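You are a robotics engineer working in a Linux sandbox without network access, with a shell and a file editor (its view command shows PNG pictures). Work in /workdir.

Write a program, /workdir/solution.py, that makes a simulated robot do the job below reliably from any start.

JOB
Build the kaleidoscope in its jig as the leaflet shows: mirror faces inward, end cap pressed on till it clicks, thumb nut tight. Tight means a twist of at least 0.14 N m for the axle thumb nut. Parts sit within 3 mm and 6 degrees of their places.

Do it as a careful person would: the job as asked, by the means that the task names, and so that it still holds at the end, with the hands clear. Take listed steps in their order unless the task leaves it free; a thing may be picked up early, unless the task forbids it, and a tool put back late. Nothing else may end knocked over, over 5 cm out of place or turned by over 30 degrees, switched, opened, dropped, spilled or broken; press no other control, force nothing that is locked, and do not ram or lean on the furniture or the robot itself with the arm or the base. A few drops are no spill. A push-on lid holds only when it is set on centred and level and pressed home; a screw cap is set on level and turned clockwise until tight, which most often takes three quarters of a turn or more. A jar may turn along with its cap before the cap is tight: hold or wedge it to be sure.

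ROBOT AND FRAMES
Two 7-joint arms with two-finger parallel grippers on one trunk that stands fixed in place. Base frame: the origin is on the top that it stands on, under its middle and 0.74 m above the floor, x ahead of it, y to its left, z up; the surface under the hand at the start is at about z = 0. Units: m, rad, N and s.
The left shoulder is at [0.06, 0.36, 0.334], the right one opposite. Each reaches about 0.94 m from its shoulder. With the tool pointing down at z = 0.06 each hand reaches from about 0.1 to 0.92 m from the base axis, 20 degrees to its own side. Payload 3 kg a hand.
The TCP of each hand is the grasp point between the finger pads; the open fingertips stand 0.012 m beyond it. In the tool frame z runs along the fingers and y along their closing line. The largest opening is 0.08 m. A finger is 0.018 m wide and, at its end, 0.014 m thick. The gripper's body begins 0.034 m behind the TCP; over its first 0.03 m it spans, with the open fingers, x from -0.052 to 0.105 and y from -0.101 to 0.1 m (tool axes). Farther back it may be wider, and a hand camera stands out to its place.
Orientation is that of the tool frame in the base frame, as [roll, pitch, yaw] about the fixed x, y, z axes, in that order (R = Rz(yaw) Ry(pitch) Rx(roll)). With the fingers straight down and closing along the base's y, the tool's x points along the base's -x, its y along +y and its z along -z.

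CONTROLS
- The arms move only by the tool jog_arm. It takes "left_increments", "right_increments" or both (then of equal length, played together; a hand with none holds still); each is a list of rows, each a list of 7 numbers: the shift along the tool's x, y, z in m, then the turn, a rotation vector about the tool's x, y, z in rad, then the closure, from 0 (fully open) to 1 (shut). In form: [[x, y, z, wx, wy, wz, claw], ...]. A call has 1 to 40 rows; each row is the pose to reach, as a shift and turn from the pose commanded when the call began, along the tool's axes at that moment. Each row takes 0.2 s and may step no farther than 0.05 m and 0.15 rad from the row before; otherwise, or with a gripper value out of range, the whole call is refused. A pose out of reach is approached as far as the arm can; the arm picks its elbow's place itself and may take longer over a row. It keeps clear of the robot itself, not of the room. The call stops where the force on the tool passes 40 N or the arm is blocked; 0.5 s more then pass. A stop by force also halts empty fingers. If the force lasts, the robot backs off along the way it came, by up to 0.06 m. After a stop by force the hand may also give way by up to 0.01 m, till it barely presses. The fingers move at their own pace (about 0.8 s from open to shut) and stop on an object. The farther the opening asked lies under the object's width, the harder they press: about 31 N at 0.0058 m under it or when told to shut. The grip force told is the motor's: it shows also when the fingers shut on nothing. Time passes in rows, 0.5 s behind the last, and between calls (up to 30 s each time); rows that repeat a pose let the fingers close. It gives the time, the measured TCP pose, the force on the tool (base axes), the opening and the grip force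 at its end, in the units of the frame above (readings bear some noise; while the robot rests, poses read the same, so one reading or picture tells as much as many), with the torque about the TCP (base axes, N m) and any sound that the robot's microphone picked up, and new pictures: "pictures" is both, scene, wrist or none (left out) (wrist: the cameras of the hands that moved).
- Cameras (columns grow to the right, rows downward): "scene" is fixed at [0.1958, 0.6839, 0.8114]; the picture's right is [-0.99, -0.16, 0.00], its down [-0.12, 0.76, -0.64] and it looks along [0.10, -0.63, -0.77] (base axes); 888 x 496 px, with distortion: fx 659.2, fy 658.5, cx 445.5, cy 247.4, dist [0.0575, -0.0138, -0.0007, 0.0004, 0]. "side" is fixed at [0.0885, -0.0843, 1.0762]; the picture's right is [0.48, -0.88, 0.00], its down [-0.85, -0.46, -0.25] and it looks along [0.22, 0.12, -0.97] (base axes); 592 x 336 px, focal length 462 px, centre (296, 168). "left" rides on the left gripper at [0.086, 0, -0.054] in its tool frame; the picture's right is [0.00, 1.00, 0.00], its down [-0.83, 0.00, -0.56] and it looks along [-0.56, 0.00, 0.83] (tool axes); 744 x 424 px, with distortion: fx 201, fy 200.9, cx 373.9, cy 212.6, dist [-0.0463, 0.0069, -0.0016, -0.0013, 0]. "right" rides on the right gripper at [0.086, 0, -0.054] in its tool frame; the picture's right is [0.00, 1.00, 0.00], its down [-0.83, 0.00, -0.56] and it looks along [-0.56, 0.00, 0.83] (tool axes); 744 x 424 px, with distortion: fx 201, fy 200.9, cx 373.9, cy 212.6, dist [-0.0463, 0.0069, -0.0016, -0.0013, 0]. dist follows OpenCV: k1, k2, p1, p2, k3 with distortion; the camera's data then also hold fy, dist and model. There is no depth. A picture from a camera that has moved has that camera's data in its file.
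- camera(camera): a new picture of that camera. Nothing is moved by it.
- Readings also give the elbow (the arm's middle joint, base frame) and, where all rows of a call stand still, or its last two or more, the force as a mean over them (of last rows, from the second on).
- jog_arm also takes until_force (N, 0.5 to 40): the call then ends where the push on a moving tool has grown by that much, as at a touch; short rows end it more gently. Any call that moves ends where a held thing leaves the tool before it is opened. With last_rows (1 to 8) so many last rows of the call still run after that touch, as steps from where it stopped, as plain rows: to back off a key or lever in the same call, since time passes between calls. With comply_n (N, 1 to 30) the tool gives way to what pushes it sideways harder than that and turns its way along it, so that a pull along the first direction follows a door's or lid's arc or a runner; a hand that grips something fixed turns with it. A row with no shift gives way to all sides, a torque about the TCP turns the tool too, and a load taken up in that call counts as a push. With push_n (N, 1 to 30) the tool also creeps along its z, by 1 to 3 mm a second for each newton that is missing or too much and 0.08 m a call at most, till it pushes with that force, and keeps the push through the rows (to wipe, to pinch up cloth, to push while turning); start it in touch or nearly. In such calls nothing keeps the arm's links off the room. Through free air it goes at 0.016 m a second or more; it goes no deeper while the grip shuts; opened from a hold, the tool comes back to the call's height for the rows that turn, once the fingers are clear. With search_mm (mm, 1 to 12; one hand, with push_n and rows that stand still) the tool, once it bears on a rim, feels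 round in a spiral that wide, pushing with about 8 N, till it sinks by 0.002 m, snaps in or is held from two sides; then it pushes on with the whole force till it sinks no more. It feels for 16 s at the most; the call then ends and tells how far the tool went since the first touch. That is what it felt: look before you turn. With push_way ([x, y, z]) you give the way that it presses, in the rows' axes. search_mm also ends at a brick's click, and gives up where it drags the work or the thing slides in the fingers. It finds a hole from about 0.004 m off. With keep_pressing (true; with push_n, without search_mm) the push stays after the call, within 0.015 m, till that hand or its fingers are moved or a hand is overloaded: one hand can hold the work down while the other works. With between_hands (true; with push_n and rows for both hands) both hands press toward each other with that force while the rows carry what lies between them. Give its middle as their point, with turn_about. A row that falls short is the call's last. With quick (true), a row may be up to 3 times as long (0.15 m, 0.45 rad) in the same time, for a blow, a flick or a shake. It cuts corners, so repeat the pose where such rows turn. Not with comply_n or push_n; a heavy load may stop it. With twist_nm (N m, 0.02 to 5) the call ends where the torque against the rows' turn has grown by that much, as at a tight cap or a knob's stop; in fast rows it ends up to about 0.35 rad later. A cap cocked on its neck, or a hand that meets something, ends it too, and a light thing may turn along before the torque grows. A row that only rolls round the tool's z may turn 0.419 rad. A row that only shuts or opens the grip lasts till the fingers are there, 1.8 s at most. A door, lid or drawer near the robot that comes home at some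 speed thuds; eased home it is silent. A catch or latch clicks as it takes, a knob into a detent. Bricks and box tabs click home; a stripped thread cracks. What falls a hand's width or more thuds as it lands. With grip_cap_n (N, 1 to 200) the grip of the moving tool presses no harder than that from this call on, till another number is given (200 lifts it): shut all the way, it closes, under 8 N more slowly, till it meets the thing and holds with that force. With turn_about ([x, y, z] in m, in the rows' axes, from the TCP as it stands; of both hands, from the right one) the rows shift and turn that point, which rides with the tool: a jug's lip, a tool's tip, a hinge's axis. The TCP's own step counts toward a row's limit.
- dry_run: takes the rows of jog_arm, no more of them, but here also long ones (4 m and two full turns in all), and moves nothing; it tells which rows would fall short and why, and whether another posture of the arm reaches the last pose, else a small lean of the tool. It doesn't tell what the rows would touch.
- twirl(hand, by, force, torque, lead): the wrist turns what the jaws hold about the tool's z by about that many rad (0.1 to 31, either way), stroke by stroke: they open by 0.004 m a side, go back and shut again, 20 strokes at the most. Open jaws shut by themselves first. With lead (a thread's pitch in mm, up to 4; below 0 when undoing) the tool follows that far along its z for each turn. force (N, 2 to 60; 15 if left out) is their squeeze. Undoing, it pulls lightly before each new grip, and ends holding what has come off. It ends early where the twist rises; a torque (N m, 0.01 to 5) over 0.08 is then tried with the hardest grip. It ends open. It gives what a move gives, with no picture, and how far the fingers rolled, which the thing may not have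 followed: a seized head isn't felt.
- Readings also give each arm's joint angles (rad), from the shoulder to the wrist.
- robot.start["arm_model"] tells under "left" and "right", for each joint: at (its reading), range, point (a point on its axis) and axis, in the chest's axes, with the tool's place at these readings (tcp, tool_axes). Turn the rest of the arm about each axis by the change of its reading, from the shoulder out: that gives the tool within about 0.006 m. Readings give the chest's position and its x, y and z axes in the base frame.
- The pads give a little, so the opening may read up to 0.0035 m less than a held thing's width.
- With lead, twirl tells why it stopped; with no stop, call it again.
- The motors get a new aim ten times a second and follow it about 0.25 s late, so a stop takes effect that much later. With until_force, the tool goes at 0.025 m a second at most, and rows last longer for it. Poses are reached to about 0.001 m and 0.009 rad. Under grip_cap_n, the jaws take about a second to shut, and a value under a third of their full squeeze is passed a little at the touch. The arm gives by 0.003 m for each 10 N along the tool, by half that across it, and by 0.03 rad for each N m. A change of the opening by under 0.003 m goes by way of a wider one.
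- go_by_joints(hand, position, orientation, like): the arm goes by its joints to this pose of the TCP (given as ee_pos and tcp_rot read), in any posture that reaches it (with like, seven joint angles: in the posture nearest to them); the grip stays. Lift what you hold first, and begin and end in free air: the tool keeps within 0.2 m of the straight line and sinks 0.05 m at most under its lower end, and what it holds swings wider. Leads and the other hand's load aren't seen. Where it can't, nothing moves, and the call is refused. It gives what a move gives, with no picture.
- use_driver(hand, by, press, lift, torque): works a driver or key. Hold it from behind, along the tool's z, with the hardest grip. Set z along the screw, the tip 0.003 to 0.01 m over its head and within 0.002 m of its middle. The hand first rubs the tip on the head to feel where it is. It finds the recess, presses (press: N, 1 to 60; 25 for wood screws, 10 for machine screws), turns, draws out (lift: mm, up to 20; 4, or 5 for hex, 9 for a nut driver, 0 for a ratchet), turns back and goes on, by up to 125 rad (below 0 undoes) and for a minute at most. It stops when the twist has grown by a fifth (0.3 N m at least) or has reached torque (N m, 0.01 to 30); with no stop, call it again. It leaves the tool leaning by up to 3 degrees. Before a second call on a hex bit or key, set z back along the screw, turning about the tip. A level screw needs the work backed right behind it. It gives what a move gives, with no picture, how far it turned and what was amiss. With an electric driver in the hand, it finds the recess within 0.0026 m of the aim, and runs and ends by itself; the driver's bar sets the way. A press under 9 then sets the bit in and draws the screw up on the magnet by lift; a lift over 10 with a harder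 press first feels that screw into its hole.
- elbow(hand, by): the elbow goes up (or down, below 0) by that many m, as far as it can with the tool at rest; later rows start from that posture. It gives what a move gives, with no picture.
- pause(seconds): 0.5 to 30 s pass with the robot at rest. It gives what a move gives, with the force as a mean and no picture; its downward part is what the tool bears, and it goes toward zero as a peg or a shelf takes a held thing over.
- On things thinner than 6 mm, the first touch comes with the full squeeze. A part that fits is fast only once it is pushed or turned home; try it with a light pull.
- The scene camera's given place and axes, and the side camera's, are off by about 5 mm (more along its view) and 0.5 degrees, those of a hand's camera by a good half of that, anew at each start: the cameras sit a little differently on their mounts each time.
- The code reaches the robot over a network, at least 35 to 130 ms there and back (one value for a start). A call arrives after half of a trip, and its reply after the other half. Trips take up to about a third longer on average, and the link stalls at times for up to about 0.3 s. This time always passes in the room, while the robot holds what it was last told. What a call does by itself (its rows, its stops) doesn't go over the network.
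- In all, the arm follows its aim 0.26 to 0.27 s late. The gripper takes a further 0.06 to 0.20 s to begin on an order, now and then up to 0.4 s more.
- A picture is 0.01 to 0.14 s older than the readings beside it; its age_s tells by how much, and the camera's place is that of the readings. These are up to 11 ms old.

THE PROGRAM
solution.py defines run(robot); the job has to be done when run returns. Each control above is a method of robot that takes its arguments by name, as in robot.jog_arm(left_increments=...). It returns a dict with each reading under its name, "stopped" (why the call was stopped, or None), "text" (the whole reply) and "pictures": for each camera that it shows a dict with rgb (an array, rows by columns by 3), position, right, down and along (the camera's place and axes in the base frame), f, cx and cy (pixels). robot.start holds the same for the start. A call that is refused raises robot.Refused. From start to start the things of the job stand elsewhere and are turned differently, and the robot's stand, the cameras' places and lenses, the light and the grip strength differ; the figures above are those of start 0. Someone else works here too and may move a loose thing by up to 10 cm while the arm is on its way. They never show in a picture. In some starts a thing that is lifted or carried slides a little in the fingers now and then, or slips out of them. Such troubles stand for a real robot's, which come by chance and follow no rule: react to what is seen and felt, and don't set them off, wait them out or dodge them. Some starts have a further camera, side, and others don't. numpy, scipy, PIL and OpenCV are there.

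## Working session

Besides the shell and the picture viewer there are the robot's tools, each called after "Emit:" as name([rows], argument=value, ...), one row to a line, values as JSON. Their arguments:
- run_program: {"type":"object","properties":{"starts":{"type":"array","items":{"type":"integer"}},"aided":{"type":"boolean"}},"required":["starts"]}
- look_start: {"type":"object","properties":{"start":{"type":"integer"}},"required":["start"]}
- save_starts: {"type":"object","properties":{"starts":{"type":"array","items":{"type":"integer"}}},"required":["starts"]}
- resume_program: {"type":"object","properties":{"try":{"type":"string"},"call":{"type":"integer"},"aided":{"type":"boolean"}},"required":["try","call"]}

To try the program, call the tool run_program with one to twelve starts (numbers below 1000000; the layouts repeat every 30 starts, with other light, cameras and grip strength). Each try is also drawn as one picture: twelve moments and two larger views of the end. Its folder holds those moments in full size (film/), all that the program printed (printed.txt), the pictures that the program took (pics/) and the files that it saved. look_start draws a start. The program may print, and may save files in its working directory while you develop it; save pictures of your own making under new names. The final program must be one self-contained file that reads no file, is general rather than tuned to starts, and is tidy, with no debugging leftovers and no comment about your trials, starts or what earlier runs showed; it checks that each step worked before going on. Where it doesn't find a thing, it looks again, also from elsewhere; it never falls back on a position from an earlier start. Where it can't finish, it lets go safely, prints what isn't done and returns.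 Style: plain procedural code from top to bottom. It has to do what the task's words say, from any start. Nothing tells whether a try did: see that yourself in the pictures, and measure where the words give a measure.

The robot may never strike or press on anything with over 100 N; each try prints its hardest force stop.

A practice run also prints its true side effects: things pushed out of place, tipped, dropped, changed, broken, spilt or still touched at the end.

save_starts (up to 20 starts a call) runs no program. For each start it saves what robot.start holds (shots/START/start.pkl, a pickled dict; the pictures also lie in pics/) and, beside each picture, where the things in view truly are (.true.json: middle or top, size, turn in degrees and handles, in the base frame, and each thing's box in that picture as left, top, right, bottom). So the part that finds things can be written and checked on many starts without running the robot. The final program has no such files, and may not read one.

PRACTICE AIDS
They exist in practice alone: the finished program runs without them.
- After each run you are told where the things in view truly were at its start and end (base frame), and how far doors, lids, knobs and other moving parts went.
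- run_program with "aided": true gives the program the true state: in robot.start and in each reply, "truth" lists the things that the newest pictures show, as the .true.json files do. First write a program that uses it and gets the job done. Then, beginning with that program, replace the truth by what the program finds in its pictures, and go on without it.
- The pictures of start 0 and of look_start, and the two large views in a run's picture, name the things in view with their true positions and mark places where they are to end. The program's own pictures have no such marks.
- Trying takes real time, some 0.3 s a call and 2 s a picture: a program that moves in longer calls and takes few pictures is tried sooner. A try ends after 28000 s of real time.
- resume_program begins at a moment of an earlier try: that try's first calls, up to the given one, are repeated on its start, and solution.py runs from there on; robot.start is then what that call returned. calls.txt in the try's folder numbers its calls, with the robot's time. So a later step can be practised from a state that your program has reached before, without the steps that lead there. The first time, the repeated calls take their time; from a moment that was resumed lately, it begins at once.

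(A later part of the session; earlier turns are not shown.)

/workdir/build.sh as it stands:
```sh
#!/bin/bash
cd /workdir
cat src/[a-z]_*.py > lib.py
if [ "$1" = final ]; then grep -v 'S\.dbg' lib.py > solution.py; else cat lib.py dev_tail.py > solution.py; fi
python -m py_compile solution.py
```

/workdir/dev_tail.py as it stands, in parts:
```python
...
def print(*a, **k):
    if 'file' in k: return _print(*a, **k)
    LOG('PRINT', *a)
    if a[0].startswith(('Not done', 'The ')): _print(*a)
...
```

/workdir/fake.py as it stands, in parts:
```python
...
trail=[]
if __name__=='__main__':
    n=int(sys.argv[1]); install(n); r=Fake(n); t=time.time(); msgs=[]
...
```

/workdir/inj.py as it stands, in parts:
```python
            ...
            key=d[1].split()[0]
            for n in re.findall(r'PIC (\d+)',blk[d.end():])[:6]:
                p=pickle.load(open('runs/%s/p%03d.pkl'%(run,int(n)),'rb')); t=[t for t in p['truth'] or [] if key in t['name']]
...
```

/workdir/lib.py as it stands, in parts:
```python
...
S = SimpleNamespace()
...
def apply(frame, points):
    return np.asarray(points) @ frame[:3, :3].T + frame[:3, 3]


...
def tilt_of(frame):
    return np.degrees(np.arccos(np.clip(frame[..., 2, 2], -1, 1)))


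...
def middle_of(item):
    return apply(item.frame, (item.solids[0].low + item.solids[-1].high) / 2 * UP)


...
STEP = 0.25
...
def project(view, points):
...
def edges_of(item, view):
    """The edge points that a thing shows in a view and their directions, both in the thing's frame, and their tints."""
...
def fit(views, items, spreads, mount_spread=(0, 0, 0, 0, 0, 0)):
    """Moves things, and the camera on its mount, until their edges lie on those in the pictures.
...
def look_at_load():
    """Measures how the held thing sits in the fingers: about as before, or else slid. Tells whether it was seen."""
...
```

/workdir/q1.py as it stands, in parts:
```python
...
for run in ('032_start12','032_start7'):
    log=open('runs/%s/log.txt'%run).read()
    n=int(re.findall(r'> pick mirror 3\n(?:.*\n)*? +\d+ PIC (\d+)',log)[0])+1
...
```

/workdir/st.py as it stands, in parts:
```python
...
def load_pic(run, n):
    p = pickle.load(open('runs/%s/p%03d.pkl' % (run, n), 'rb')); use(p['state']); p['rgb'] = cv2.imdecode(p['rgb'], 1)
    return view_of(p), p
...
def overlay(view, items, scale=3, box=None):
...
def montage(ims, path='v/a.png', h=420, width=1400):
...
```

```bash
cd /workdir && echo '{}' > dev.json && cp -r src src_0815 && ./build.sh final && cat dev_tail.py && cat st.py && cat x_inject.py
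```

```text
# ================================================================ development hooks
import json, os, pickle, time
np.set_printoptions(precision=2, suppress=True, linewidth=220)
_log = [None]; _n = [0, 0, 0]; _t0 = time.time()
def LOG(*a):
    if _log[0] is None: _log[0] = open('log.txt', 'w')
    print(*a, file=_log[0], flush=True)
def vec(f): return np.r_[f[:3, 3] * 1000, np.degrees(rotvec(f[:3, :3]))]
def state():
    st = {k: v for k, v in vars(S).items() if k not in ('robot', 'dbg', 'dbg2')}
    st['reply'] = {k: v for k, v in S.reply.items() if k not in ('pictures', 'text', 'arm_model')}
    return st
class Proxy:
    def __init__(self, robot): self.r = robot; self.start = robot.start; self.Refused = robot.Refused
    def __getattr__(self, name):
        def call(**k):
            h = S.arm.hand
            try: r = getattr(self.r, name)(**k)
            except self.Refused as e:
                LOG('  - REFUSED', name, h, np.array(k.get('position', 0)) * 1000, np.array(k.get('like', 0)), 'from', S.q, str(e)[:100]); raise
            _n[0] += 1
            if name == 'camera':
                _n[1] += 1; pic = dict(r['pictures'][k['camera']]); pic['state'] = state(); pic['truth'] = r.get('truth')
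                pic['rgb'] = cv2.imencode('.png', pic['rgb'])[1]
                pickle.dump(pic, open('p%03d.pkl' % _n[1], 'wb')); LOG('  %d PIC %d' % (_n[0], _n[1]), 'drift', _n[2])
                for t in r.get('truth') or []:
                    w = S.held.kind.split()[0] if S.held else '-'
                    if w in t['name'] and t['centre'][2] > .085: LOG('      truth', t['name'], t['centre'], t['yaw'], t['tilt'], t['foot_top_z'])
            elif name == 'pause' and k['seconds'] == 0.5: _n[2] = (np.array(r[h + '_ee_pos']) - S.tool[:3, 3]) * 1000
            else:
                opt = {a: b for a, b in k.items() if 'incr' not in a and a not in ('position', 'orientation', 'like', 'hand', 'push_way')}
                extra = {a: b for a, b in r.items() if b and not a.startswith(('left_', 'right_', 'chest', 'right joints', 'left joints', 'stopped in')) and a not in ('text', 'truth', 'pictures', 't', 'stopped')}
                LOG('  %d %s%s t%.0f/%.0f' % (_n[0], name[:3], h[0].upper(), r['t'], time.time() - _t0), (np.array(r[h + '_ee_pos']) * 1000).round(1), np.array(r[h + '_joint angles']), 'w%.1f' % (r[h + '_grip_width'] * 1000),
                    'F', r[h + '_ft_force'], r[h + '_moment'][2], opt or '', extra or '', ('STOP ' + r['stopped'].replace('the force on the tool changed by as much as was asked', 'touch')[:130].split(';')[0]) if r['stopped'] else '')
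            return r
        return call
_fit = fit
def fit(views, items, spreads, *a):
    before = items[0].frame; r = _fit(views, items, spreads, *a)
    if not S.__dict__.get('quiet'): LOG('    fit', items[0].kind, '%.2f %d' % r, 'moved', vec(inverse(before) @ items[0].frame), 'at', vec(items[0].frame)[:3], 'mount %s' % vec(S.arm.mount) if a else '')
    return r
def _quiet(f):
    def g(*a, **k):
        q = S.__dict__.get('quiet'); S.quiet = True
        try: r = f(*a, **k)
        finally: S.quiet = q
        if f.__name__ == 'find': LOG('    find', a[0], r, '%.2f %d' % getattr(S,'dbg2',(0,0)), (vec(S.things[a[0]].frame)[:3], round(float(tilt_of(S.things[a[0]].frame)))) if r else '')
        if f.__name__ == 'best_pose' and not q and r[1]: LOG('    best_pose %.2f tilt %.0f' % (r[0], tilt_of(r[1].frame)))
        if f.__name__ == 'effort': LOG('    effort', a[0], a[1].__name__, S.arm.hand, '%.2f' % r)
        return r
    return g
find, best_pose, review, effort = _quiet(find), _quiet(best_pose), _quiet(review), _quiet(effort)
def _logged(f):
    def g(*a, **k):
        LOG('>', f.__name__, *[x if isinstance(x, str) else round(x, 3) for x in a if isinstance(x, (str, float))]); return f(*a, **k)
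    return g
draw_out, pick, put_down, line_up, locate, get_clear, carry_to_seat, seen_in_seat, park = map(_logged, (draw_out, pick, put_down, line_up, locate, get_clear, carry_to_seat, seen_in_seat, park))
_print = print
def print(*a, **k):
    if 'file' in k: return _print(*a, **k)
    LOG('PRINT', *a)
    if a[0].startswith(('Not done', 'The ')): _print(*a)
_attempt = attempt
def attempt(name, step):
    LOG('=== STEP', name, 'after call', _n[0]); pickle.dump((state(), _n[0]), open('state_%s.pkl' % name.replace(' ', '_'), 'wb'))
    return _attempt(name, step)
_run = run
def run(robot):
    global STEPS, begin
    cfg = json.load(open('/workdir/dev.json'))
    if cfg.get('exp'): exec(open('/workdir/' + cfg['exp']).read(), globals())
    names = [n for n, _ in STEPS]
    if cfg.get('state'):
        st, _n[0] = pickle.load(open('/workdir/runs/%s/state_%s.pkl' % (cfg['state'], cfg['step'].replace(' ', '_')), 'rb'))
        for it in [*st['things'].values(), st['board']]: it.solids = SHAPES[it.kind]
        STEPS = STEPS[names.index(cfg['step']):]
        def begin(robot): vars(S).update(st); S.robot = robot
    STEPS = [s for s in STEPS if s[0] not in cfg.get('skip', [])]
    if cfg.get('until'): STEPS = STEPS[:[n for n, _ in STEPS].index(cfg['until']) + 1]
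    _run(Proxy(robot))
    LOG('END real', round(time.time() - _t0), 'cpu', round(time.process_time()))
import pickle, numpy as np, cv2, importlib, sys
from lib import *
import lib
np.set_printoptions(precision=2, suppress=True, linewidth=220)
_start=[]
def use(st):
    vars(S).clear(); vars(S).update(st)
    if 'arms' not in st:
        start=pickle.load(open('/workdir/shots/0/start.pkl','rb')) if not _start else _start[0]
        _start[:]=[start]
        S.arms={h:read_arm(start,h) for h in OTHER}; switch_arm('right'); S.arm.mount=st['mount']; S.arm.balance=st['balance']
        S.failures=Counter(); S.held_name=S.held and S.held.kind
    for it in [*S.things.values(), S.board] + ([S.held] if S.held else []): it.solids = SHAPES[it.kind]
def load_pic(run, n):
    p = pickle.load(open('runs/%s/p%03d.pkl' % (run, n), 'rb')); use(p['state']); p['rgb'] = cv2.imdecode(p['rgb'], 1)
    return view_of(p), p
def load_step(run, step):
    use(pickle.load(open('runs/%s/state_%s.pkl' % (run, step.replace(' ', '_')), 'rb'))[0])
def vec(f): return np.r_[f[:3, 3] * 1000, np.degrees(rotvec(f[:3, :3]))]
def overlay(view, items, scale=3, box=None):
    im = cv2.resize(np.clip(view.image, 0, 255).astype(np.uint8)[..., ::-1].copy(), None, fx=scale, fy=scale, interpolation=cv2.INTER_CUBIC)
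    allp = []
    for it in items:
        p = edges_of(it, view)[0]
        if len(p):
            px = project(view, apply(it.frame, p)); allp.append(px)
            for x, y in px: cv2.circle(im, (int((x + .5) * scale), int((y + .5) * scale)), 1, (255, 0, 255), -1)
    if box is None and allp:
        a = np.concatenate(allp); lo = np.maximum(a.min(0) - 25, 0); hi = a.max(0) + 25; box = (*lo, *hi)
    if box is not None:
        x0, y0, x1, y1 = [int(b * scale) for b in box]; im = im[y0:y1, x0:x1]
    return im
def montage(ims, path='v/a.png', h=420, width=1400):
    ims = [cv2.resize(i, (max(1, int(i.shape[1] * h / i.shape[0])), h), interpolation=cv2.INTER_AREA) for i in ims]
    rows, row = [], []
    for i in ims:
        i = i[:, :width]
        if sum(r.shape[1] for r in row) + i.shape[1] > width: rows.append(row); row = []
        row.append(i)
    rows.append(row)
    out = [np.pad(np.hstack(r), ((0, 0), (0, width - sum(i.shape[1] for i in r)), (0, 0))) for r in rows]
    cv2.imwrite(path, np.vstack(out))
def crop(view,point,half=.025,size=200):
    c=project(view,np.array([point]))[0]; r=half/np.linalg.norm(eye_of(view)-point)*view.focus[0]*1.1; s=size/2/r
    return cv2.warpAffine(np.clip(view.image,0,255).astype(np.uint8)[...,::-1].copy(),np.array([[s,0,size/2-s*c[0]],[0,s,size/2-s*c[1]]]),(size,size),flags=cv2.INTER_CUBIC)
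def pics(key,cond,dist=(0,.16)):
    I=pickle.load(open('idx.pkl','rb')); out=[]
    for f,(T,h,pos) in I.items():
        for t in T or []:
            if key in t['name'] and cond(t,h) and dist[0]<np.linalg.norm(np.subtract(t['centre'],pos))<dist[1]: out.append((f[5:-9],int(f[-7:-4]),t))
    return out
_cfg = json.load(open('/workdir/dev.json'))
rng = np.random.default_rng(int(abs(robot.start['right_ee_pos'][0]) * 1e6) + _cfg.get('seed', 0)) if 'robot' in globals() else np.random.default_rng(os.getpid())
_doom = [None]; _dropped = Counter()
_take_hold, _jog, _by_joints = take_hold, jog, by_joints
def take_hold(name):
    _take_hold(name); _doom[0] = None
    if any(k in name for k in _cfg['drop']) and not _dropped[name]:
        _doom[0] = rng.uniform(*_cfg.get('range', (0.02, 0.35))); _seat[0] = rng.integers(2)
        if rng.random() < _cfg.get('seat', 0): _doom[0] = 9
_seat = [0]; _line_up = line_up
def line_up(*a):
    if _doom[0] is not None and _seat[0]: _fall(np.zeros(3), 0)
    _line_up(*a)
    if _doom[0] is not None: _fall(np.zeros(3), 0)
def _fall(direction, speed):
    _doom[0] = None; _dropped[S.held_name] += 1
    LOG('DROP', S.held_name, 'at', vec(S.tool)[:3])
    held, name = S.held, S.held_name; S.held = None; S.closure = 1 - (S.width + 0.012) / 0.08
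    play([[*(direction * speed * i), 0, 0, 0] for i in (1, 2, 3)], None); stand(2)
    S.closure = 1.0; S.held = held; stand(5)
    LOG('NOT DROPPED'); raise Setback('caught again')
def jog(goal, step=0.03, force=8):
    if S.held and _doom[0] is not None:
        length = np.linalg.norm((goal - S.tool)[:3, 3])
        if length > _doom[0]:
            _jog(between(S.aim, goal, _doom[0] / length), step, force); _fall(unit((inverse(S.tool) @ goal)[:3, 3]), 0.005)
        _doom[0] -= length
    return _jog(goal, step, force)
def by_joints(goal, like):
    if S.held and _doom[0] is not None:
        length = np.linalg.norm((goal - S.tool)[:3, 3])
        if length > _doom[0] + 0.03:
            q = S.q + (like - S.q) * _doom[0] / length
            _by_joints(chain(q[None])[0][0], q); _fall(unit((inverse(S.tool) @ goal)[:3, 3]), min(0.015, (length - _doom[0]) / 3))
        _doom[0] = max(_doom[0] - length, 0.001)
    return _by_joints(goal, like)
_attempt2 = attempt
def attempt(name, step):
    ok = _attempt2(name, step); LOG('RESULT', name, ok, 't', S.reply['t'])
    if not ok:
        _print('FAILED', name)
        if S.held: succeeds(name, put_down); succeeds(name, get_clear)
    return True
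STEP_TIME = _cfg.get('time', 300)
STEPS = [(a, stack if a == 'nut' else b) for a, b in STEPS]
```

Emit:
run_program(starts=[200])

```text
start 200: the program ran to its end; ended at 753 s after 362 calls; force stops 0; side effects: none; picture: runs/051_start200/film.png
truly, at the start (base frame, m): mirror strip middle [0.299, 0.0, 0.077], turned -90.0 degrees; mirror strip middle [0.299, 0.065, 0.077], turned -90.0 degrees; mirror strip middle [0.299, 0.13, 0.077], turned -90.0 degrees; red colour wheel middle [0.236, -0.281, 0.019], turned 100.0 degrees; green colour wheel middle [0.407, -0.263, 0.019], turned 92.0 degrees; black spacer middle [0.339, -0.477, 0.017], turned -82.0 degrees; brass end cap middle [0.262, -0.488, 0.024], turned -73.0 degrees; axle thumb nut middle [0.451, -0.182, 0.019], turned 23.0 degrees; kaleidoscope leaflet middle [0.618, -0.125, 0.133], turned -92.0 degrees; kaleidoscope barrel middle [0.317, -0.13, 0.106], turned -90.0 degrees; kaleidoscope work board middle [0.32, -0.13, 0.021], turned -90.0 degrees
truly, at the end (base frame, m): mirror strip middle [0.332, -0.13, 0.076], turned -90.0 degrees; mirror strip middle [0.314, -0.141, 0.076], turned 150.0 degrees; mirror strip middle [0.314, -0.12, 0.076], turned 29.0 degrees; red colour wheel middle [0.343, -0.13, 0.158], turned -86.0 degrees; green colour wheel middle [0.343, -0.13, 0.182], turned -88.0 degrees; black spacer middle [0.343, -0.13, 0.17], turned 96.0 degrees; brass end cap middle [0.324, -0.123, 0.134], turned 149.0 degrees; axle thumb nut middle [0.343, -0.13, 0.197], turned 63.0 degrees
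The kaleidoscope is built.
```

```bash
cd /workdir && ./build.sh && cat lq.sh && ./lq.sh 050_start107 "mirror 3" 1 130 200 | cut -c1-200
```

```text
#!/bin/bash
# log of one step without plain moves: lq.sh RUN STEP [first] [last] [width]
awk -v s="=== STEP $2" 'index($0,"=== STEP")==1{on=(index($0,s)==1)} on' runs/$1/log.txt | grep -v "go_[LR]\|truth kal" | sed -e 's/  */ /g; s/\] \[[^]]*\] w/] w/; s/ F \[[^]]*\] [-0-9.]*//; s/ t[0-9]*\/[0-9]*//; s/ drift.*//; s/.head pan, tilt.: \[[^]]*\]//; s/ {} //; s/stopped in row [0-9]* ([a-z]* hand)//' -e "s/{'until_force': \([0-9.]*\)}/u\1/" | cut -c1-${5:-130} | sed -n "${3:-1},${4:-60}p"
=== STEP mirror 3 after call 84
> pick mirror 3
 effort mirror 3 grips_for right 0.97
 85 jogR [363.7 -91.7 194. ] w44.1 
 90 PIC 18
 fit mirror 0.96 143 moved [-2.34 0.1 -0.08 0.1 -1.08 -4.11] at [348.09 179.94 138.12] 
 91 jogR [347.8 179.6 167.4] w44.1 u4 
 93 PIC 19
 fit mirror 0.97 187 moved [ 0.29 -0.23 -0.24 0.02 0.03 2.18] at [348.36 179.68 137.88] 
 94 jogR [348.4 179.6 138.7] w44.1 u4 
 95 jogR [348.5 179.6 138.8] w31.1 
 96 jogR [347.8 179.9 198.4] w31.1 u10 
> carry_to_seat mirror 3 0.125
> line_up 0.111
 102 PIC 20
 truth mirror strip [0.365, -0.071, 0.197] 30.0 1 [0.136, 0.258]
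 fit mirror 0.65 271 moved [ 1.98 -0.65 0.36 -0.21 -0.63 0.51] at [363.93 -68.07 262.44] 
 fit mirror 0.69 278 moved [ 2.94 -0.4 -2.24 -0.36 -2.14 5.03] at [363.23 -67.37 259.83] 
 fit mirror 0.69 279 moved [ 3.25 -0.41 -2.16 -0.35 -2.06 5.43] at [363.09 -67.09 259.91] 
 103 jogR [365.5 -71.2 248.9] w31.1 u3 
 106 jogR [365.2 -72.7 245.7] w31.1 u2.5 STOP : touch
 107 jogR [364.4 -72.7 255.9] w31.1 u8 
> line_up 0.111
 109 PIC 21
 truth mirror strip [0.365, -0.074, 0.19] 30.0 1 [0.129, 0.251]
 fit mirror 0.65 270 moved [-0.75 0.25 0.12 -0.39 -3.38 -0.3 ] at [364.1 -71.64 255.35] 
 fit mirror 0.74 271 moved [-0.78 0.21 -3.17 -0.38 -2.22 0.35] at [364.14 -71.65 252.06] 
 fit mirror 0.74 271 moved [-0.87 0.21 -3.2 -0.38 -2.27 0.46] at [364.19 -71.72 252.03] 
 110 jogR [364. -70.7 251.3] w31.1 u3 
 112 jogR [365.9 -71.3 245.6] w31.1 u2.5 STOP : touch
 113 jogR [365.9 -71.9 260.1] w31.1 u8 
> line_up 0.111
 115 PIC 22
 truth mirror strip [0.366, -0.074, 0.194] 30.0 1 [0.133, 0.255]
 fit mirror 0.72 270 moved [-1.98 0.49 -0.15 -0.3 -5.27 0.35] at [366.28 -73.06 256.17] 
 fit mirror 0.72 265 moved [-2.82 0.55 -0.38 -0.36 -5.56 1.1 ] at [366.64 -73.82 255.95] 
 fit mirror 0.74 267 moved [-1.83 0.81 -0.2 -0.86 -5.72 10.61] at [365.93 -73.09 256.13] 
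 117 jogR [363.6 -69. 251.3] w31.1 u3 
 121 jogR [364.5 -68.2 245.4] w31.1 u2.5 STOP : touch
 122 jogR [364.3 -68.8 260.7] w31.1 u8 
> line_up 0.111
 124 PIC 23
 truth mirror strip [0.366, -0.073, 0.195] 29.0 2 [0.134, 0.256]
 fit mirror 0.74 264 moved [-2.08 0.22 -0.25 -0.29 -3.98 0.38] at [365.67 -72.19 256.54] 
 fit mirror 0.76 264 moved [-2.26 0.19 -0.07 -0.23 -5.65 -1.23] at [365.79 -72.32 256.71] 
 fit mirror 0.79 266 moved [-0.54 0.53 0.07 -0.83 -5.47 10.94] at [364.63 -71. 256.86] 
 126 jogR [362.9 -66.9 251.7] w31.1 u3 
 129 jogR [363. -66.9 247.7] w31.1 u2.5 STOP : touch
 130 jogR [363.3 -68.4 260.8] w31.1 u8 
> line_up 0.111
 132 PIC 24
 truth mirror strip [0.364, -0.075, 0.195] 18.0 4 [0.134, 0.257]
 fit mirror 0.85 273 moved [ 1.93 -0.75 -0.17 1.68 2.18 0.88] at [362.91 -68.81 257. ] 
 fit mirror 0.86 260 moved [-0.33 -0.56 -0.48 1.77 4.39 -7.82] at [363.86 -70.87 256.69] 
 fit mirror 0.84 288 moved [ 4.36 -1.04 -0.25 2.08 3.21 6.41] at [361.94 -66.57 256.92] 
 134 jogR [365.6 -69.3 251.8] w31.1 u3 
 138 jogR [366.1 -68.8 248.3] w31.1 u2.5 STOP : touch
 139 jogR [365.9 -69.3 259.6] w31.1 u8 
> line_up 0.111
 141 PIC 25
 truth mirror strip [0.367, -0.073, 0.194] 17.0 2 [0.133, 0.255]
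 fit mirror 0.89 272 moved [-0.03 0.04 -0.11 0.21 0.59 0.13] at [365.62 -69.6 255.77] 
 fit mirror 0.89 272 moved [-0.15 0.08 -0.14 0.21 0.6 0.31] at [365.64 -69.72 255.74] 
 fit mirror 0.89 273 moved [-0.08 0.08 -0.14 0.21 0.64 0.5 ] at [365.61 -69.66 255.74] 
 142 jogR [364.9 -69.7 252.3] w31.1 u3 
 144 jogR [364.3 -69.8 247.6] w31.1 u2.5 STOP : touch
 145 jogR [365.1 -70.7 259.8] w31.1 u8 
PRINT mirror 3: the mirror does not find its groove
> get_clear
 146 jogR [365.1 -70.7 259.7] w31.1 
 147 jogR [364. -69.7 279.8] w31.1 u12 
> carry_to_seat mirror 3 0.125
> line_up 0.111
 151 PIC 26
 truth mirror strip [0.366, -0.072, 0.2] 17.0 1 [0.139, 0.262]
 fit mirror 0.86 276 moved [ 0.17 -0.01 0.03 0.08 0.73 -0.48] at [364.53 -69.68 262.2 ] 
 fit mirror 0.86 275 moved [-0.1 -0. 0.04 0.05 0.65 -1.83] at [364.66 -69.91 262.21] 
 fit mirror 0.86 275 moved [-0.35 -0.01 0.03 0.05 0.64 -3.04] at [364.79 -70.13 262.2 ] 
 152 jogR [364.9 -70.5 251.9] w31.1 u3 
 156 jogR [364.4 -69.7 229.7] w31.1 u2.5 
 158 PIC 27
 truth mirror strip [0.365, -0.072, 0.164] 18.0 0 [0.103, 0.225]
 fit mirror 0.85 205 moved [-0.95 -0.04 -0.06 -0.1 -1.82 -0.03] at [364.52 -70.45 225.84] 
 fit mirror 0.86 203 moved [-1.6 -0.02 -0.12 0.01 -1.64 -2.17] at [364.83 -71.02 225.78] 
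 fit mirror 0.91 187 moved [-2.83 -0.02 -0.24 0.22 -1.29 -9.64] at [365.44 -72.09 225.66] 
 159 jogR [365.3 -69.6 157.5] w31.1 u5 STOP : touch
 160 jogR [365.1 -69.8 159.6] w31.1 u8 
 161 jogR [365.1 -69.7 159.5] w42.2 
 162 jogR [364.6 -70.8 214.6] w42.2 u12 
> seen_in_seat mirror 3
 164 PIC 28
 fit mirror 0.47 37 moved [-1.02 1.05 0.02 0. 0. -1.88] at [364.13 -71.3 137.02] 
RESULT mirror 3 True t 223.1
```

```bash
cd /workdir && cat > t1.py <<'E'
from st import *
ims=[]
for n in (20,21,22,23,24,25):
    v,p=load_pic('050_start107',n)
    if S.held:
        ims.append(overlay(v,[S.held],3,(290,120,460,424)))
montage(ims,h=700,width=2400)
E
python t1.py
```

```text
(no output)
```

View /workdir/v/a.png

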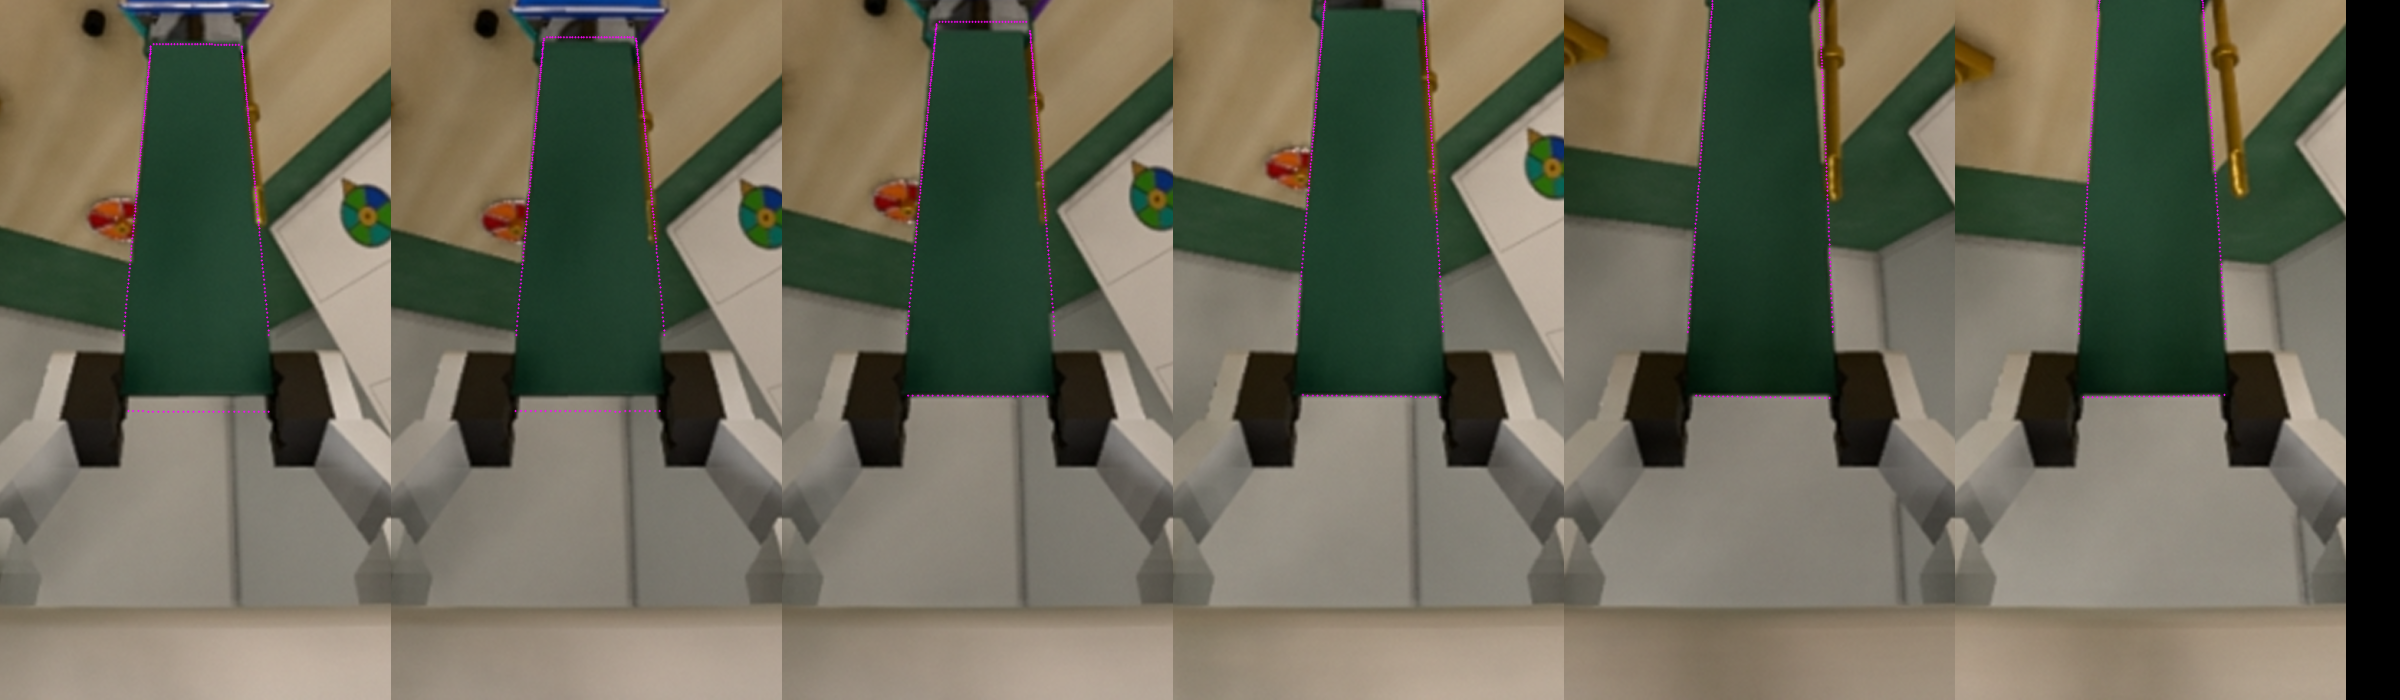

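```bash
cd /workdir && ls runs | sed 's/_start.*//' | uniq -c | tail -25 | tr '\n' ';' ; cat pk.py; cat > t2.py <<'E'
import re,glob,sys
rows=[]
for f in sorted(glob.glob('runs/0[345]*/log.txt')):
    txt=open(f).read()
    if 'line_up 0.111' not in txt: continue
    for sec in txt.split('=== STEP ')[1:]:
        if not sec.startswith('mirror'): continue
        looks=sec.split('> line_up')[1:]
        if not looks: continue
        q=[]; 
        for l in looks:
            fits=re.findall(r'fit \w*\s?mirror ([\d.]+) (\d+) moved \[([^\]]*)\]',l.split('jog')[0])
            if not fits: continue
            best=max([(float(a)-h,[float(x) for x in c.split()]) for (a,b,c),h in zip(fits,(0,.04,.05))])
            q.append('%.2f(z%.1f y%.1f t%.0f)'%(best[0],best[1][2],best[1][4],best[1][5]))
        pr=re.findall(r'PRINT mirror \d: (.*)',sec)
        rows.append((f[5:-8],sec[:8],len(looks),q,pr))
import collections
print(len(rows),sorted(collections.Counter(r[2] for r in rows).items()))
for r in rows:
    if r[2]>=4: print(r[0],r[1],r[2],' '.join(r[3][:7]),[p[:22] for p in r[4]][:4])
E
python t2.py
```

```text
      1 027;      1 028;     12 029;      1 030;      1 031;     12 032;      1 033;      2 034;      1 035;      8 036;      9 037;      1 038;      1 039;     12 040;      1 041;      2 042;     12 043;      4 044;      1 045;      2 046;      2 047;      1 048;      1 049;     12 050;      1 051;import glob,re,sys
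from collections import Counter
C=Counter()
for f in sorted(sum([glob.glob('runs/%s_*/log.txt'%r) for r in sys.argv[1:]],[])):
    step=None; out={}
    for l in open(f):
        if l.startswith('=== STEP'): step=l[9:].split(' after')[0]
        if step and step.startswith('mirror') and "'until_force': 2.5" in l:
            z=float(re.search(r'\[([^\]]*)\]',l).group(1).split()[2]); out.setdefault(step,[]).append('ok' if 'STOP' not in l else '%.0f'%z)
    print(f[5:-8],' | '.join(' '.join(v) for v in out.values()))
    for v in out.values(): C[len(v)]+=1
print(sorted(C.items()))
124 [(1, 57), (2, 36), (3, 14), (4, 5), (5, 5), (6, 2), (7, 1), (8, 2), (9, 1), (10, 1)]
032_start10 mirror 2 5 0.88(z0.6 y-1.5 t-0) 0.88(z0.1 y-0.2 t-1) 0.90(z-0.2 y-0.0 t1) 0.89(z-0.2 y0.1 t-0) 0.89(z0.2 y-0.3 t0) []
032_start13 mirror 2 8 0.87(z-0.1 y-1.7 t-1) 0.90(z-1.0 y0.6 t-0) 0.91(z-0.2 y0.2 t-1) 0.99(z-1.8 y0.5 t-0) 1.00(z-0.6 y0.1 t0) 1.00(z-0.1 y0.0 t0) 0.96(z-0.1 y-0.2 t0) ['the mirror does not fi']
032_start2 mirror 2 5 0.78(z0.9 y3.0 t-1) 0.97(z-1.7 y0.7 t-0) 0.98(z-0.3 y-0.4 t1) 0.88(z-1.0 y-0.5 t-0) 0.98(z0.6 y-0.1 t-1) []
040_start41 mirror 2 4 0.97(z0.1 y-0.3 t-0) 0.98(z0.1 y-0.6 t0) 0.95(z0.1 y-0.1 t-0) 0.99(z-0.0 y-0.1 t-0) []
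040_start66 mirror 1 5 0.94(z-0.3 y0.4 t-1) 0.90(z-0.2 y0.3 t0) 0.95(z-0.2 y-0.6 t-1) 0.94(z-0.0 y0.5 t1) 0.98(z-0.1 y-0.4 t-0) []
040_start70 mirror 3 9 0.74(z0.6 y-0.8 t0) 0.67(z0.0 y-0.7 t-0) 0.71(z0.1 y-2.1 t0) 0.70(z0.2 y-2.8 t0) 0.70(z-0.1 y-4.4 t9) 0.72(z-0.2 y5.1 t-9) 0.76(z0.3 y0.2 t-1) ['the mirror does not fi']
040_start72 mirror 3 8 0.89(z0.4 y-0.4 t0) 0.87(z-0.2 y-0.1 t0) 0.87(z0.2 y-0.0 t-0) 0.94(z-0.1 y0.1 t0) 0.85(z0.2 y0.2 t-0) 0.95(z-0.2 y-0.2 t1) 0.89(z0.0 y-0.0 t-0) ['the mirror does not fi']
043_start10 mirror 1 6 0.90(z-0.8 y0.1 t0) 0.91(z-0.8 y-0.1 t-0) 0.92(z-0.5 y0.1 t0) 0.89(z-0.5 y-0.4 t-1) 0.94(z-0.3 y0.8 t0) 0.94(z-0.3 y0.1 t0) ['the part has slipped o', 'the mirror 1 is not to']
043_start12 mirror 3 4 0.99(z-0.3 y0.3 t-0) 0.98(z-0.1 y0.1 t-0) 0.97(z0.0 y0.2 t-0) 0.99(z-0.0 y-0.1 t0) ['the part has slipped o', 'the mirror 3 does not ']
043_start13 mirror 3 6 0.99(z-0.3 y0.3 t0) 0.99(z-0.3 y-0.1 t-0) 1.00(z-0.1 y0.1 t0) 0.98(z-0.0 y3.1 t-1) 0.99(z0.1 y0.3 t-0) 0.98(z-0.2 y-0.1 t0) ['the part has slipped o', 'the mirror 3 does not ', 'the mirror sticks in i', 'the mirror sticks in i']
043_start2 mirror 3 5 0.95(z-2.1 y0.1 t0) 0.99(z0.1 y-0.7 t0) 1.00(z0.2 y-0.4 t-0) 0.99(z-0.1 y0.4 t-0) 0.99(z-0.1 y-0.5 t1) ['the part has slipped o', 'the mirror sticks in i', 'the part has slipped o']
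050_start103 mirror 2 4 0.92(z-0.4 y-1.7 t-2) 0.91(z0.1 y-1.7 t-1) 0.95(z0.1 y-0.1 t-0) 0.88(z0.0 y-1.6 t0) []
050_start104 mirror 3 10 0.66(z0.7 y-0.3 t-0) 0.60(z0.6 y-1.3 t0) 0.61(z-0.1 y-6.4 t1) 0.62(z-0.2 y-4.2 t-1) 0.66(z-0.2 y-2.9 t-0) 0.66(z-0.1 y-1.0 t0) 0.64(z-0.0 y-0.4 t-1) ['the mirror does not fi', 'the part touched somet']
050_start107 mirror 3 7 0.65(z0.4 y-0.6 t1) 0.70(z-3.2 y-2.2 t0) 0.72(z-0.1 y-5.3 t0) 0.74(z0.1 y-5.5 t11) 0.85(z-0.2 y2.2 t1) 0.89(z-0.1 y0.6 t0) 0.86(z0.0 y0.7 t-0) ['the mirror does not fi']
050_start110 mirror 2 4 0.94(z0.1 y-1.4 t-3) 0.97(z0.1 y-0.1 t0) 0.98(z1.1 y-0.2 t1) 0.97(z0.1 y0.0 t0) ['the part touched somet']
050_start111 mirror 3 5 0.71(z-2.9 y-0.8 t-0) 0.57(z-0.1 y0.4 t-1) 0.97(z-2.5 y4.5 t-0) 0.95(z8.7 y5.7 t1) 0.99(z-0.1 y0.1 t-0) ['the part touched somet', 'the part touched somet', 'the part touched somet']
050_start112 mirror 3 4 0.92(z0.6 y-0.2 t-1) 0.90(z-0.2 y-2.4 t0) 0.85(z-0.4 y-2.6 t0) 0.90(z-0.2 y-2.3 t0) []
```

```bash
cd /workdir && cat > t3.py <<'E'
from st import *
import re
def firstpics(run,step):
    txt=open('runs/%s/log.txt'%run).read()
    sec=[s for s in txt.split('=== STEP ')[1:] if s.startswith(step)][0]
    return [int(re.search(r'PIC (\d+)',l).group(1)) for l in sec.split('> line_up')[1:]]
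if __name__=='__main__':
  ims=[]
  for run,k in (('040_start70',0),('040_start70',2),('050_start104',0),('050_start104',2),('050_start111',0),('050_start112',1),('050_start107',0)):
    n=firstpics(run,'mirror 3')[k]
    v,p=load_pic(run,n)
    lib.shoot=lambda: v
    look_at_load()
    im=overlay(v,[],5,(325,110,425,310))
    pts=edges_of(S.held,v)[0]; px=project(v,apply(S.held.frame,pts))
    fit([v],[S.held],[np.full(6,.01)]); pull=S.dbg[4]
    for (x,y),q in zip(px,pull): cv2.circle(im,(int((x+.5-325)*5),int((y+.5-110)*5)),1,(0,255,255) if q>.3 else (255,0,255),-1)
    ims.append(im)
  montage(ims,h=700,width=2500)
E
python t3.py
```

```text
(no output)
```

View /workdir/v/a.png

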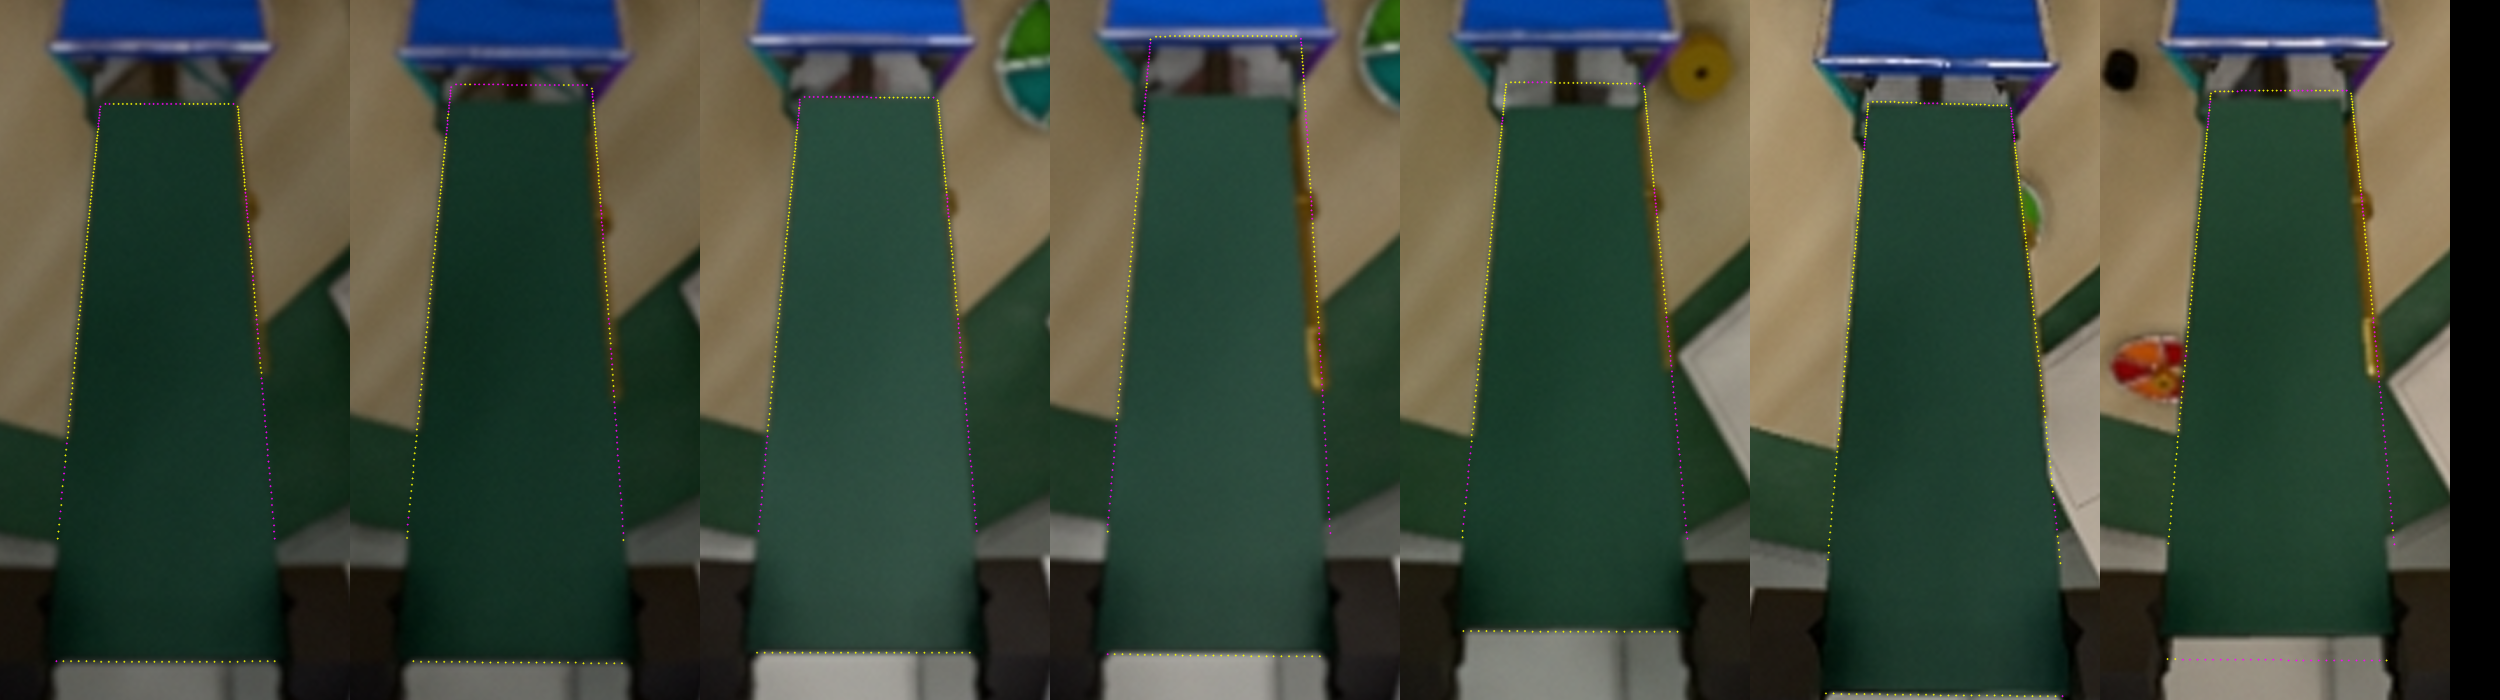

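```bash
cd /workdir && cat > m1.py <<'E'
# collects held-mirror pictures with truth
from st import *
import re,glob
out=[]
for f in sorted(glob.glob('runs/0[345]*/log.txt')):
    run=f[5:-8]
    if run[:3] not in ('032','040','043','050','036','037'): continue
    for sec in open(f).read().split('=== STEP ')[1:]:
        if not sec.startswith('mirror'): continue
        k=0
        for m in re.finditer(r'PIC (\d+) drift[^\n]*\n\s+truth mirror',sec):
            n=int(m.group(1))
            try: v,p=load_pic(run,n)
            except Exception as e: continue
            if not S.held or 'mirror' not in S.held.kind or tilt_of(S.held.frame)>20: continue
            c=middle_of(S.held)
            t=min([t for t in p['truth'] if 'mirror' in t['name']],key=lambda t:np.linalg.norm(np.subtract(t['centre'],c)))
            if np.linalg.norm(np.subtract(t['centre'],c))>.03: continue
            out.append((run,n,sec[:8],k,S.held.kind,t)); k+=1
pickle.dump(out,open('m1.pkl','wb')); print(len(out),Counter(o[4] for o in out)); print(out[0])
E
python m1.py; cat > t4.py <<'E'
from st import *
for run,n in (('050_start107',20),('050_start104',22),('040_start70',22)):
    v,p=load_pic(run,n)
    print(run,S.arm.balance)
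    for y in (150,):
        row=(v.image[y]*S.arm.balance).astype(int)
        print(row[340:356].T); print(row[368:386].T)
E
python t4.py
```

```text
246 Counter({'mirror': 246})
('040_start33', 9, 'mirror 1', 0, 'mirror', {'name': 'mirror strip', 'centre': [0.382, -0.13, 0.201], 'size': [0.032, 0.002, 0.122], 'yaw': -90.0, 'tilt': 0, 'foot_top_z': [0.14, 0.262]})
050_start107 [0.95 1.   1.07]
[[130 129 130 127 129 127 125 125 124 122 123 123 123 116  79  44]
 [117 116 117 114 115 113 112 112 111 109 110 110 113 113  88  67]
 [ 86  85  86  83  84  84  83  82  82  80  81  81  85  88  66  47]]
[[34 33 34 33 34 33 36 35 36 35 35 35 35 36 36 35 36 35]
 [69 68 70 69 70 68 70 69 71 70 70 69 69 69 70 70 71 70]
 [53 52 53 52 52 50 53 52 54 53 53 53 52 52 52 52 53 53]]
050_start104 [0.98 0.99 1.04]
[[115 114 112 111 112 111 111 110 110 112 109  96  69  48  40  39]
 [ 99  98  98  96  96  96  97  96  96 100 100  94  78  71  72  73]
 [ 72  72  70  69  70  69  70  70  70  75  77  74  61  57  59  61]]
[[39 39 39 38 39 40 39 39 39 38 39 39 39 39 40 39 40 39]
 [73 74 73 73 75 76 74 74 75 74 75 74 74 74 75 75 75 74]
 [62 63 63 62 64 64 62 62 63 61 63 62 63 63 63 63 63 62]]
040_start70 [0.97 1.   1.05]
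[[116 115 114 113 114 113 110 107 107 107 101  83  51  29  23  20]
 [102 102 102 101 101 100  97  95  95  96  94  83  62  50  49  50]
 [ 77  77  77  75  76  76  73  71  72  75  74  67  48  37  38  40]]
[[20 20 20 19 18 20 19 21 20 21 20 21 20 20 20 19 20 19]
 [52 51 51 51 50 52 50 51 51 51 50 52 50 50 50 49 50 50]
 [40 40 40 40 38 41 38 40 40 40 38 41 40 40 40 40 41 40]]
```

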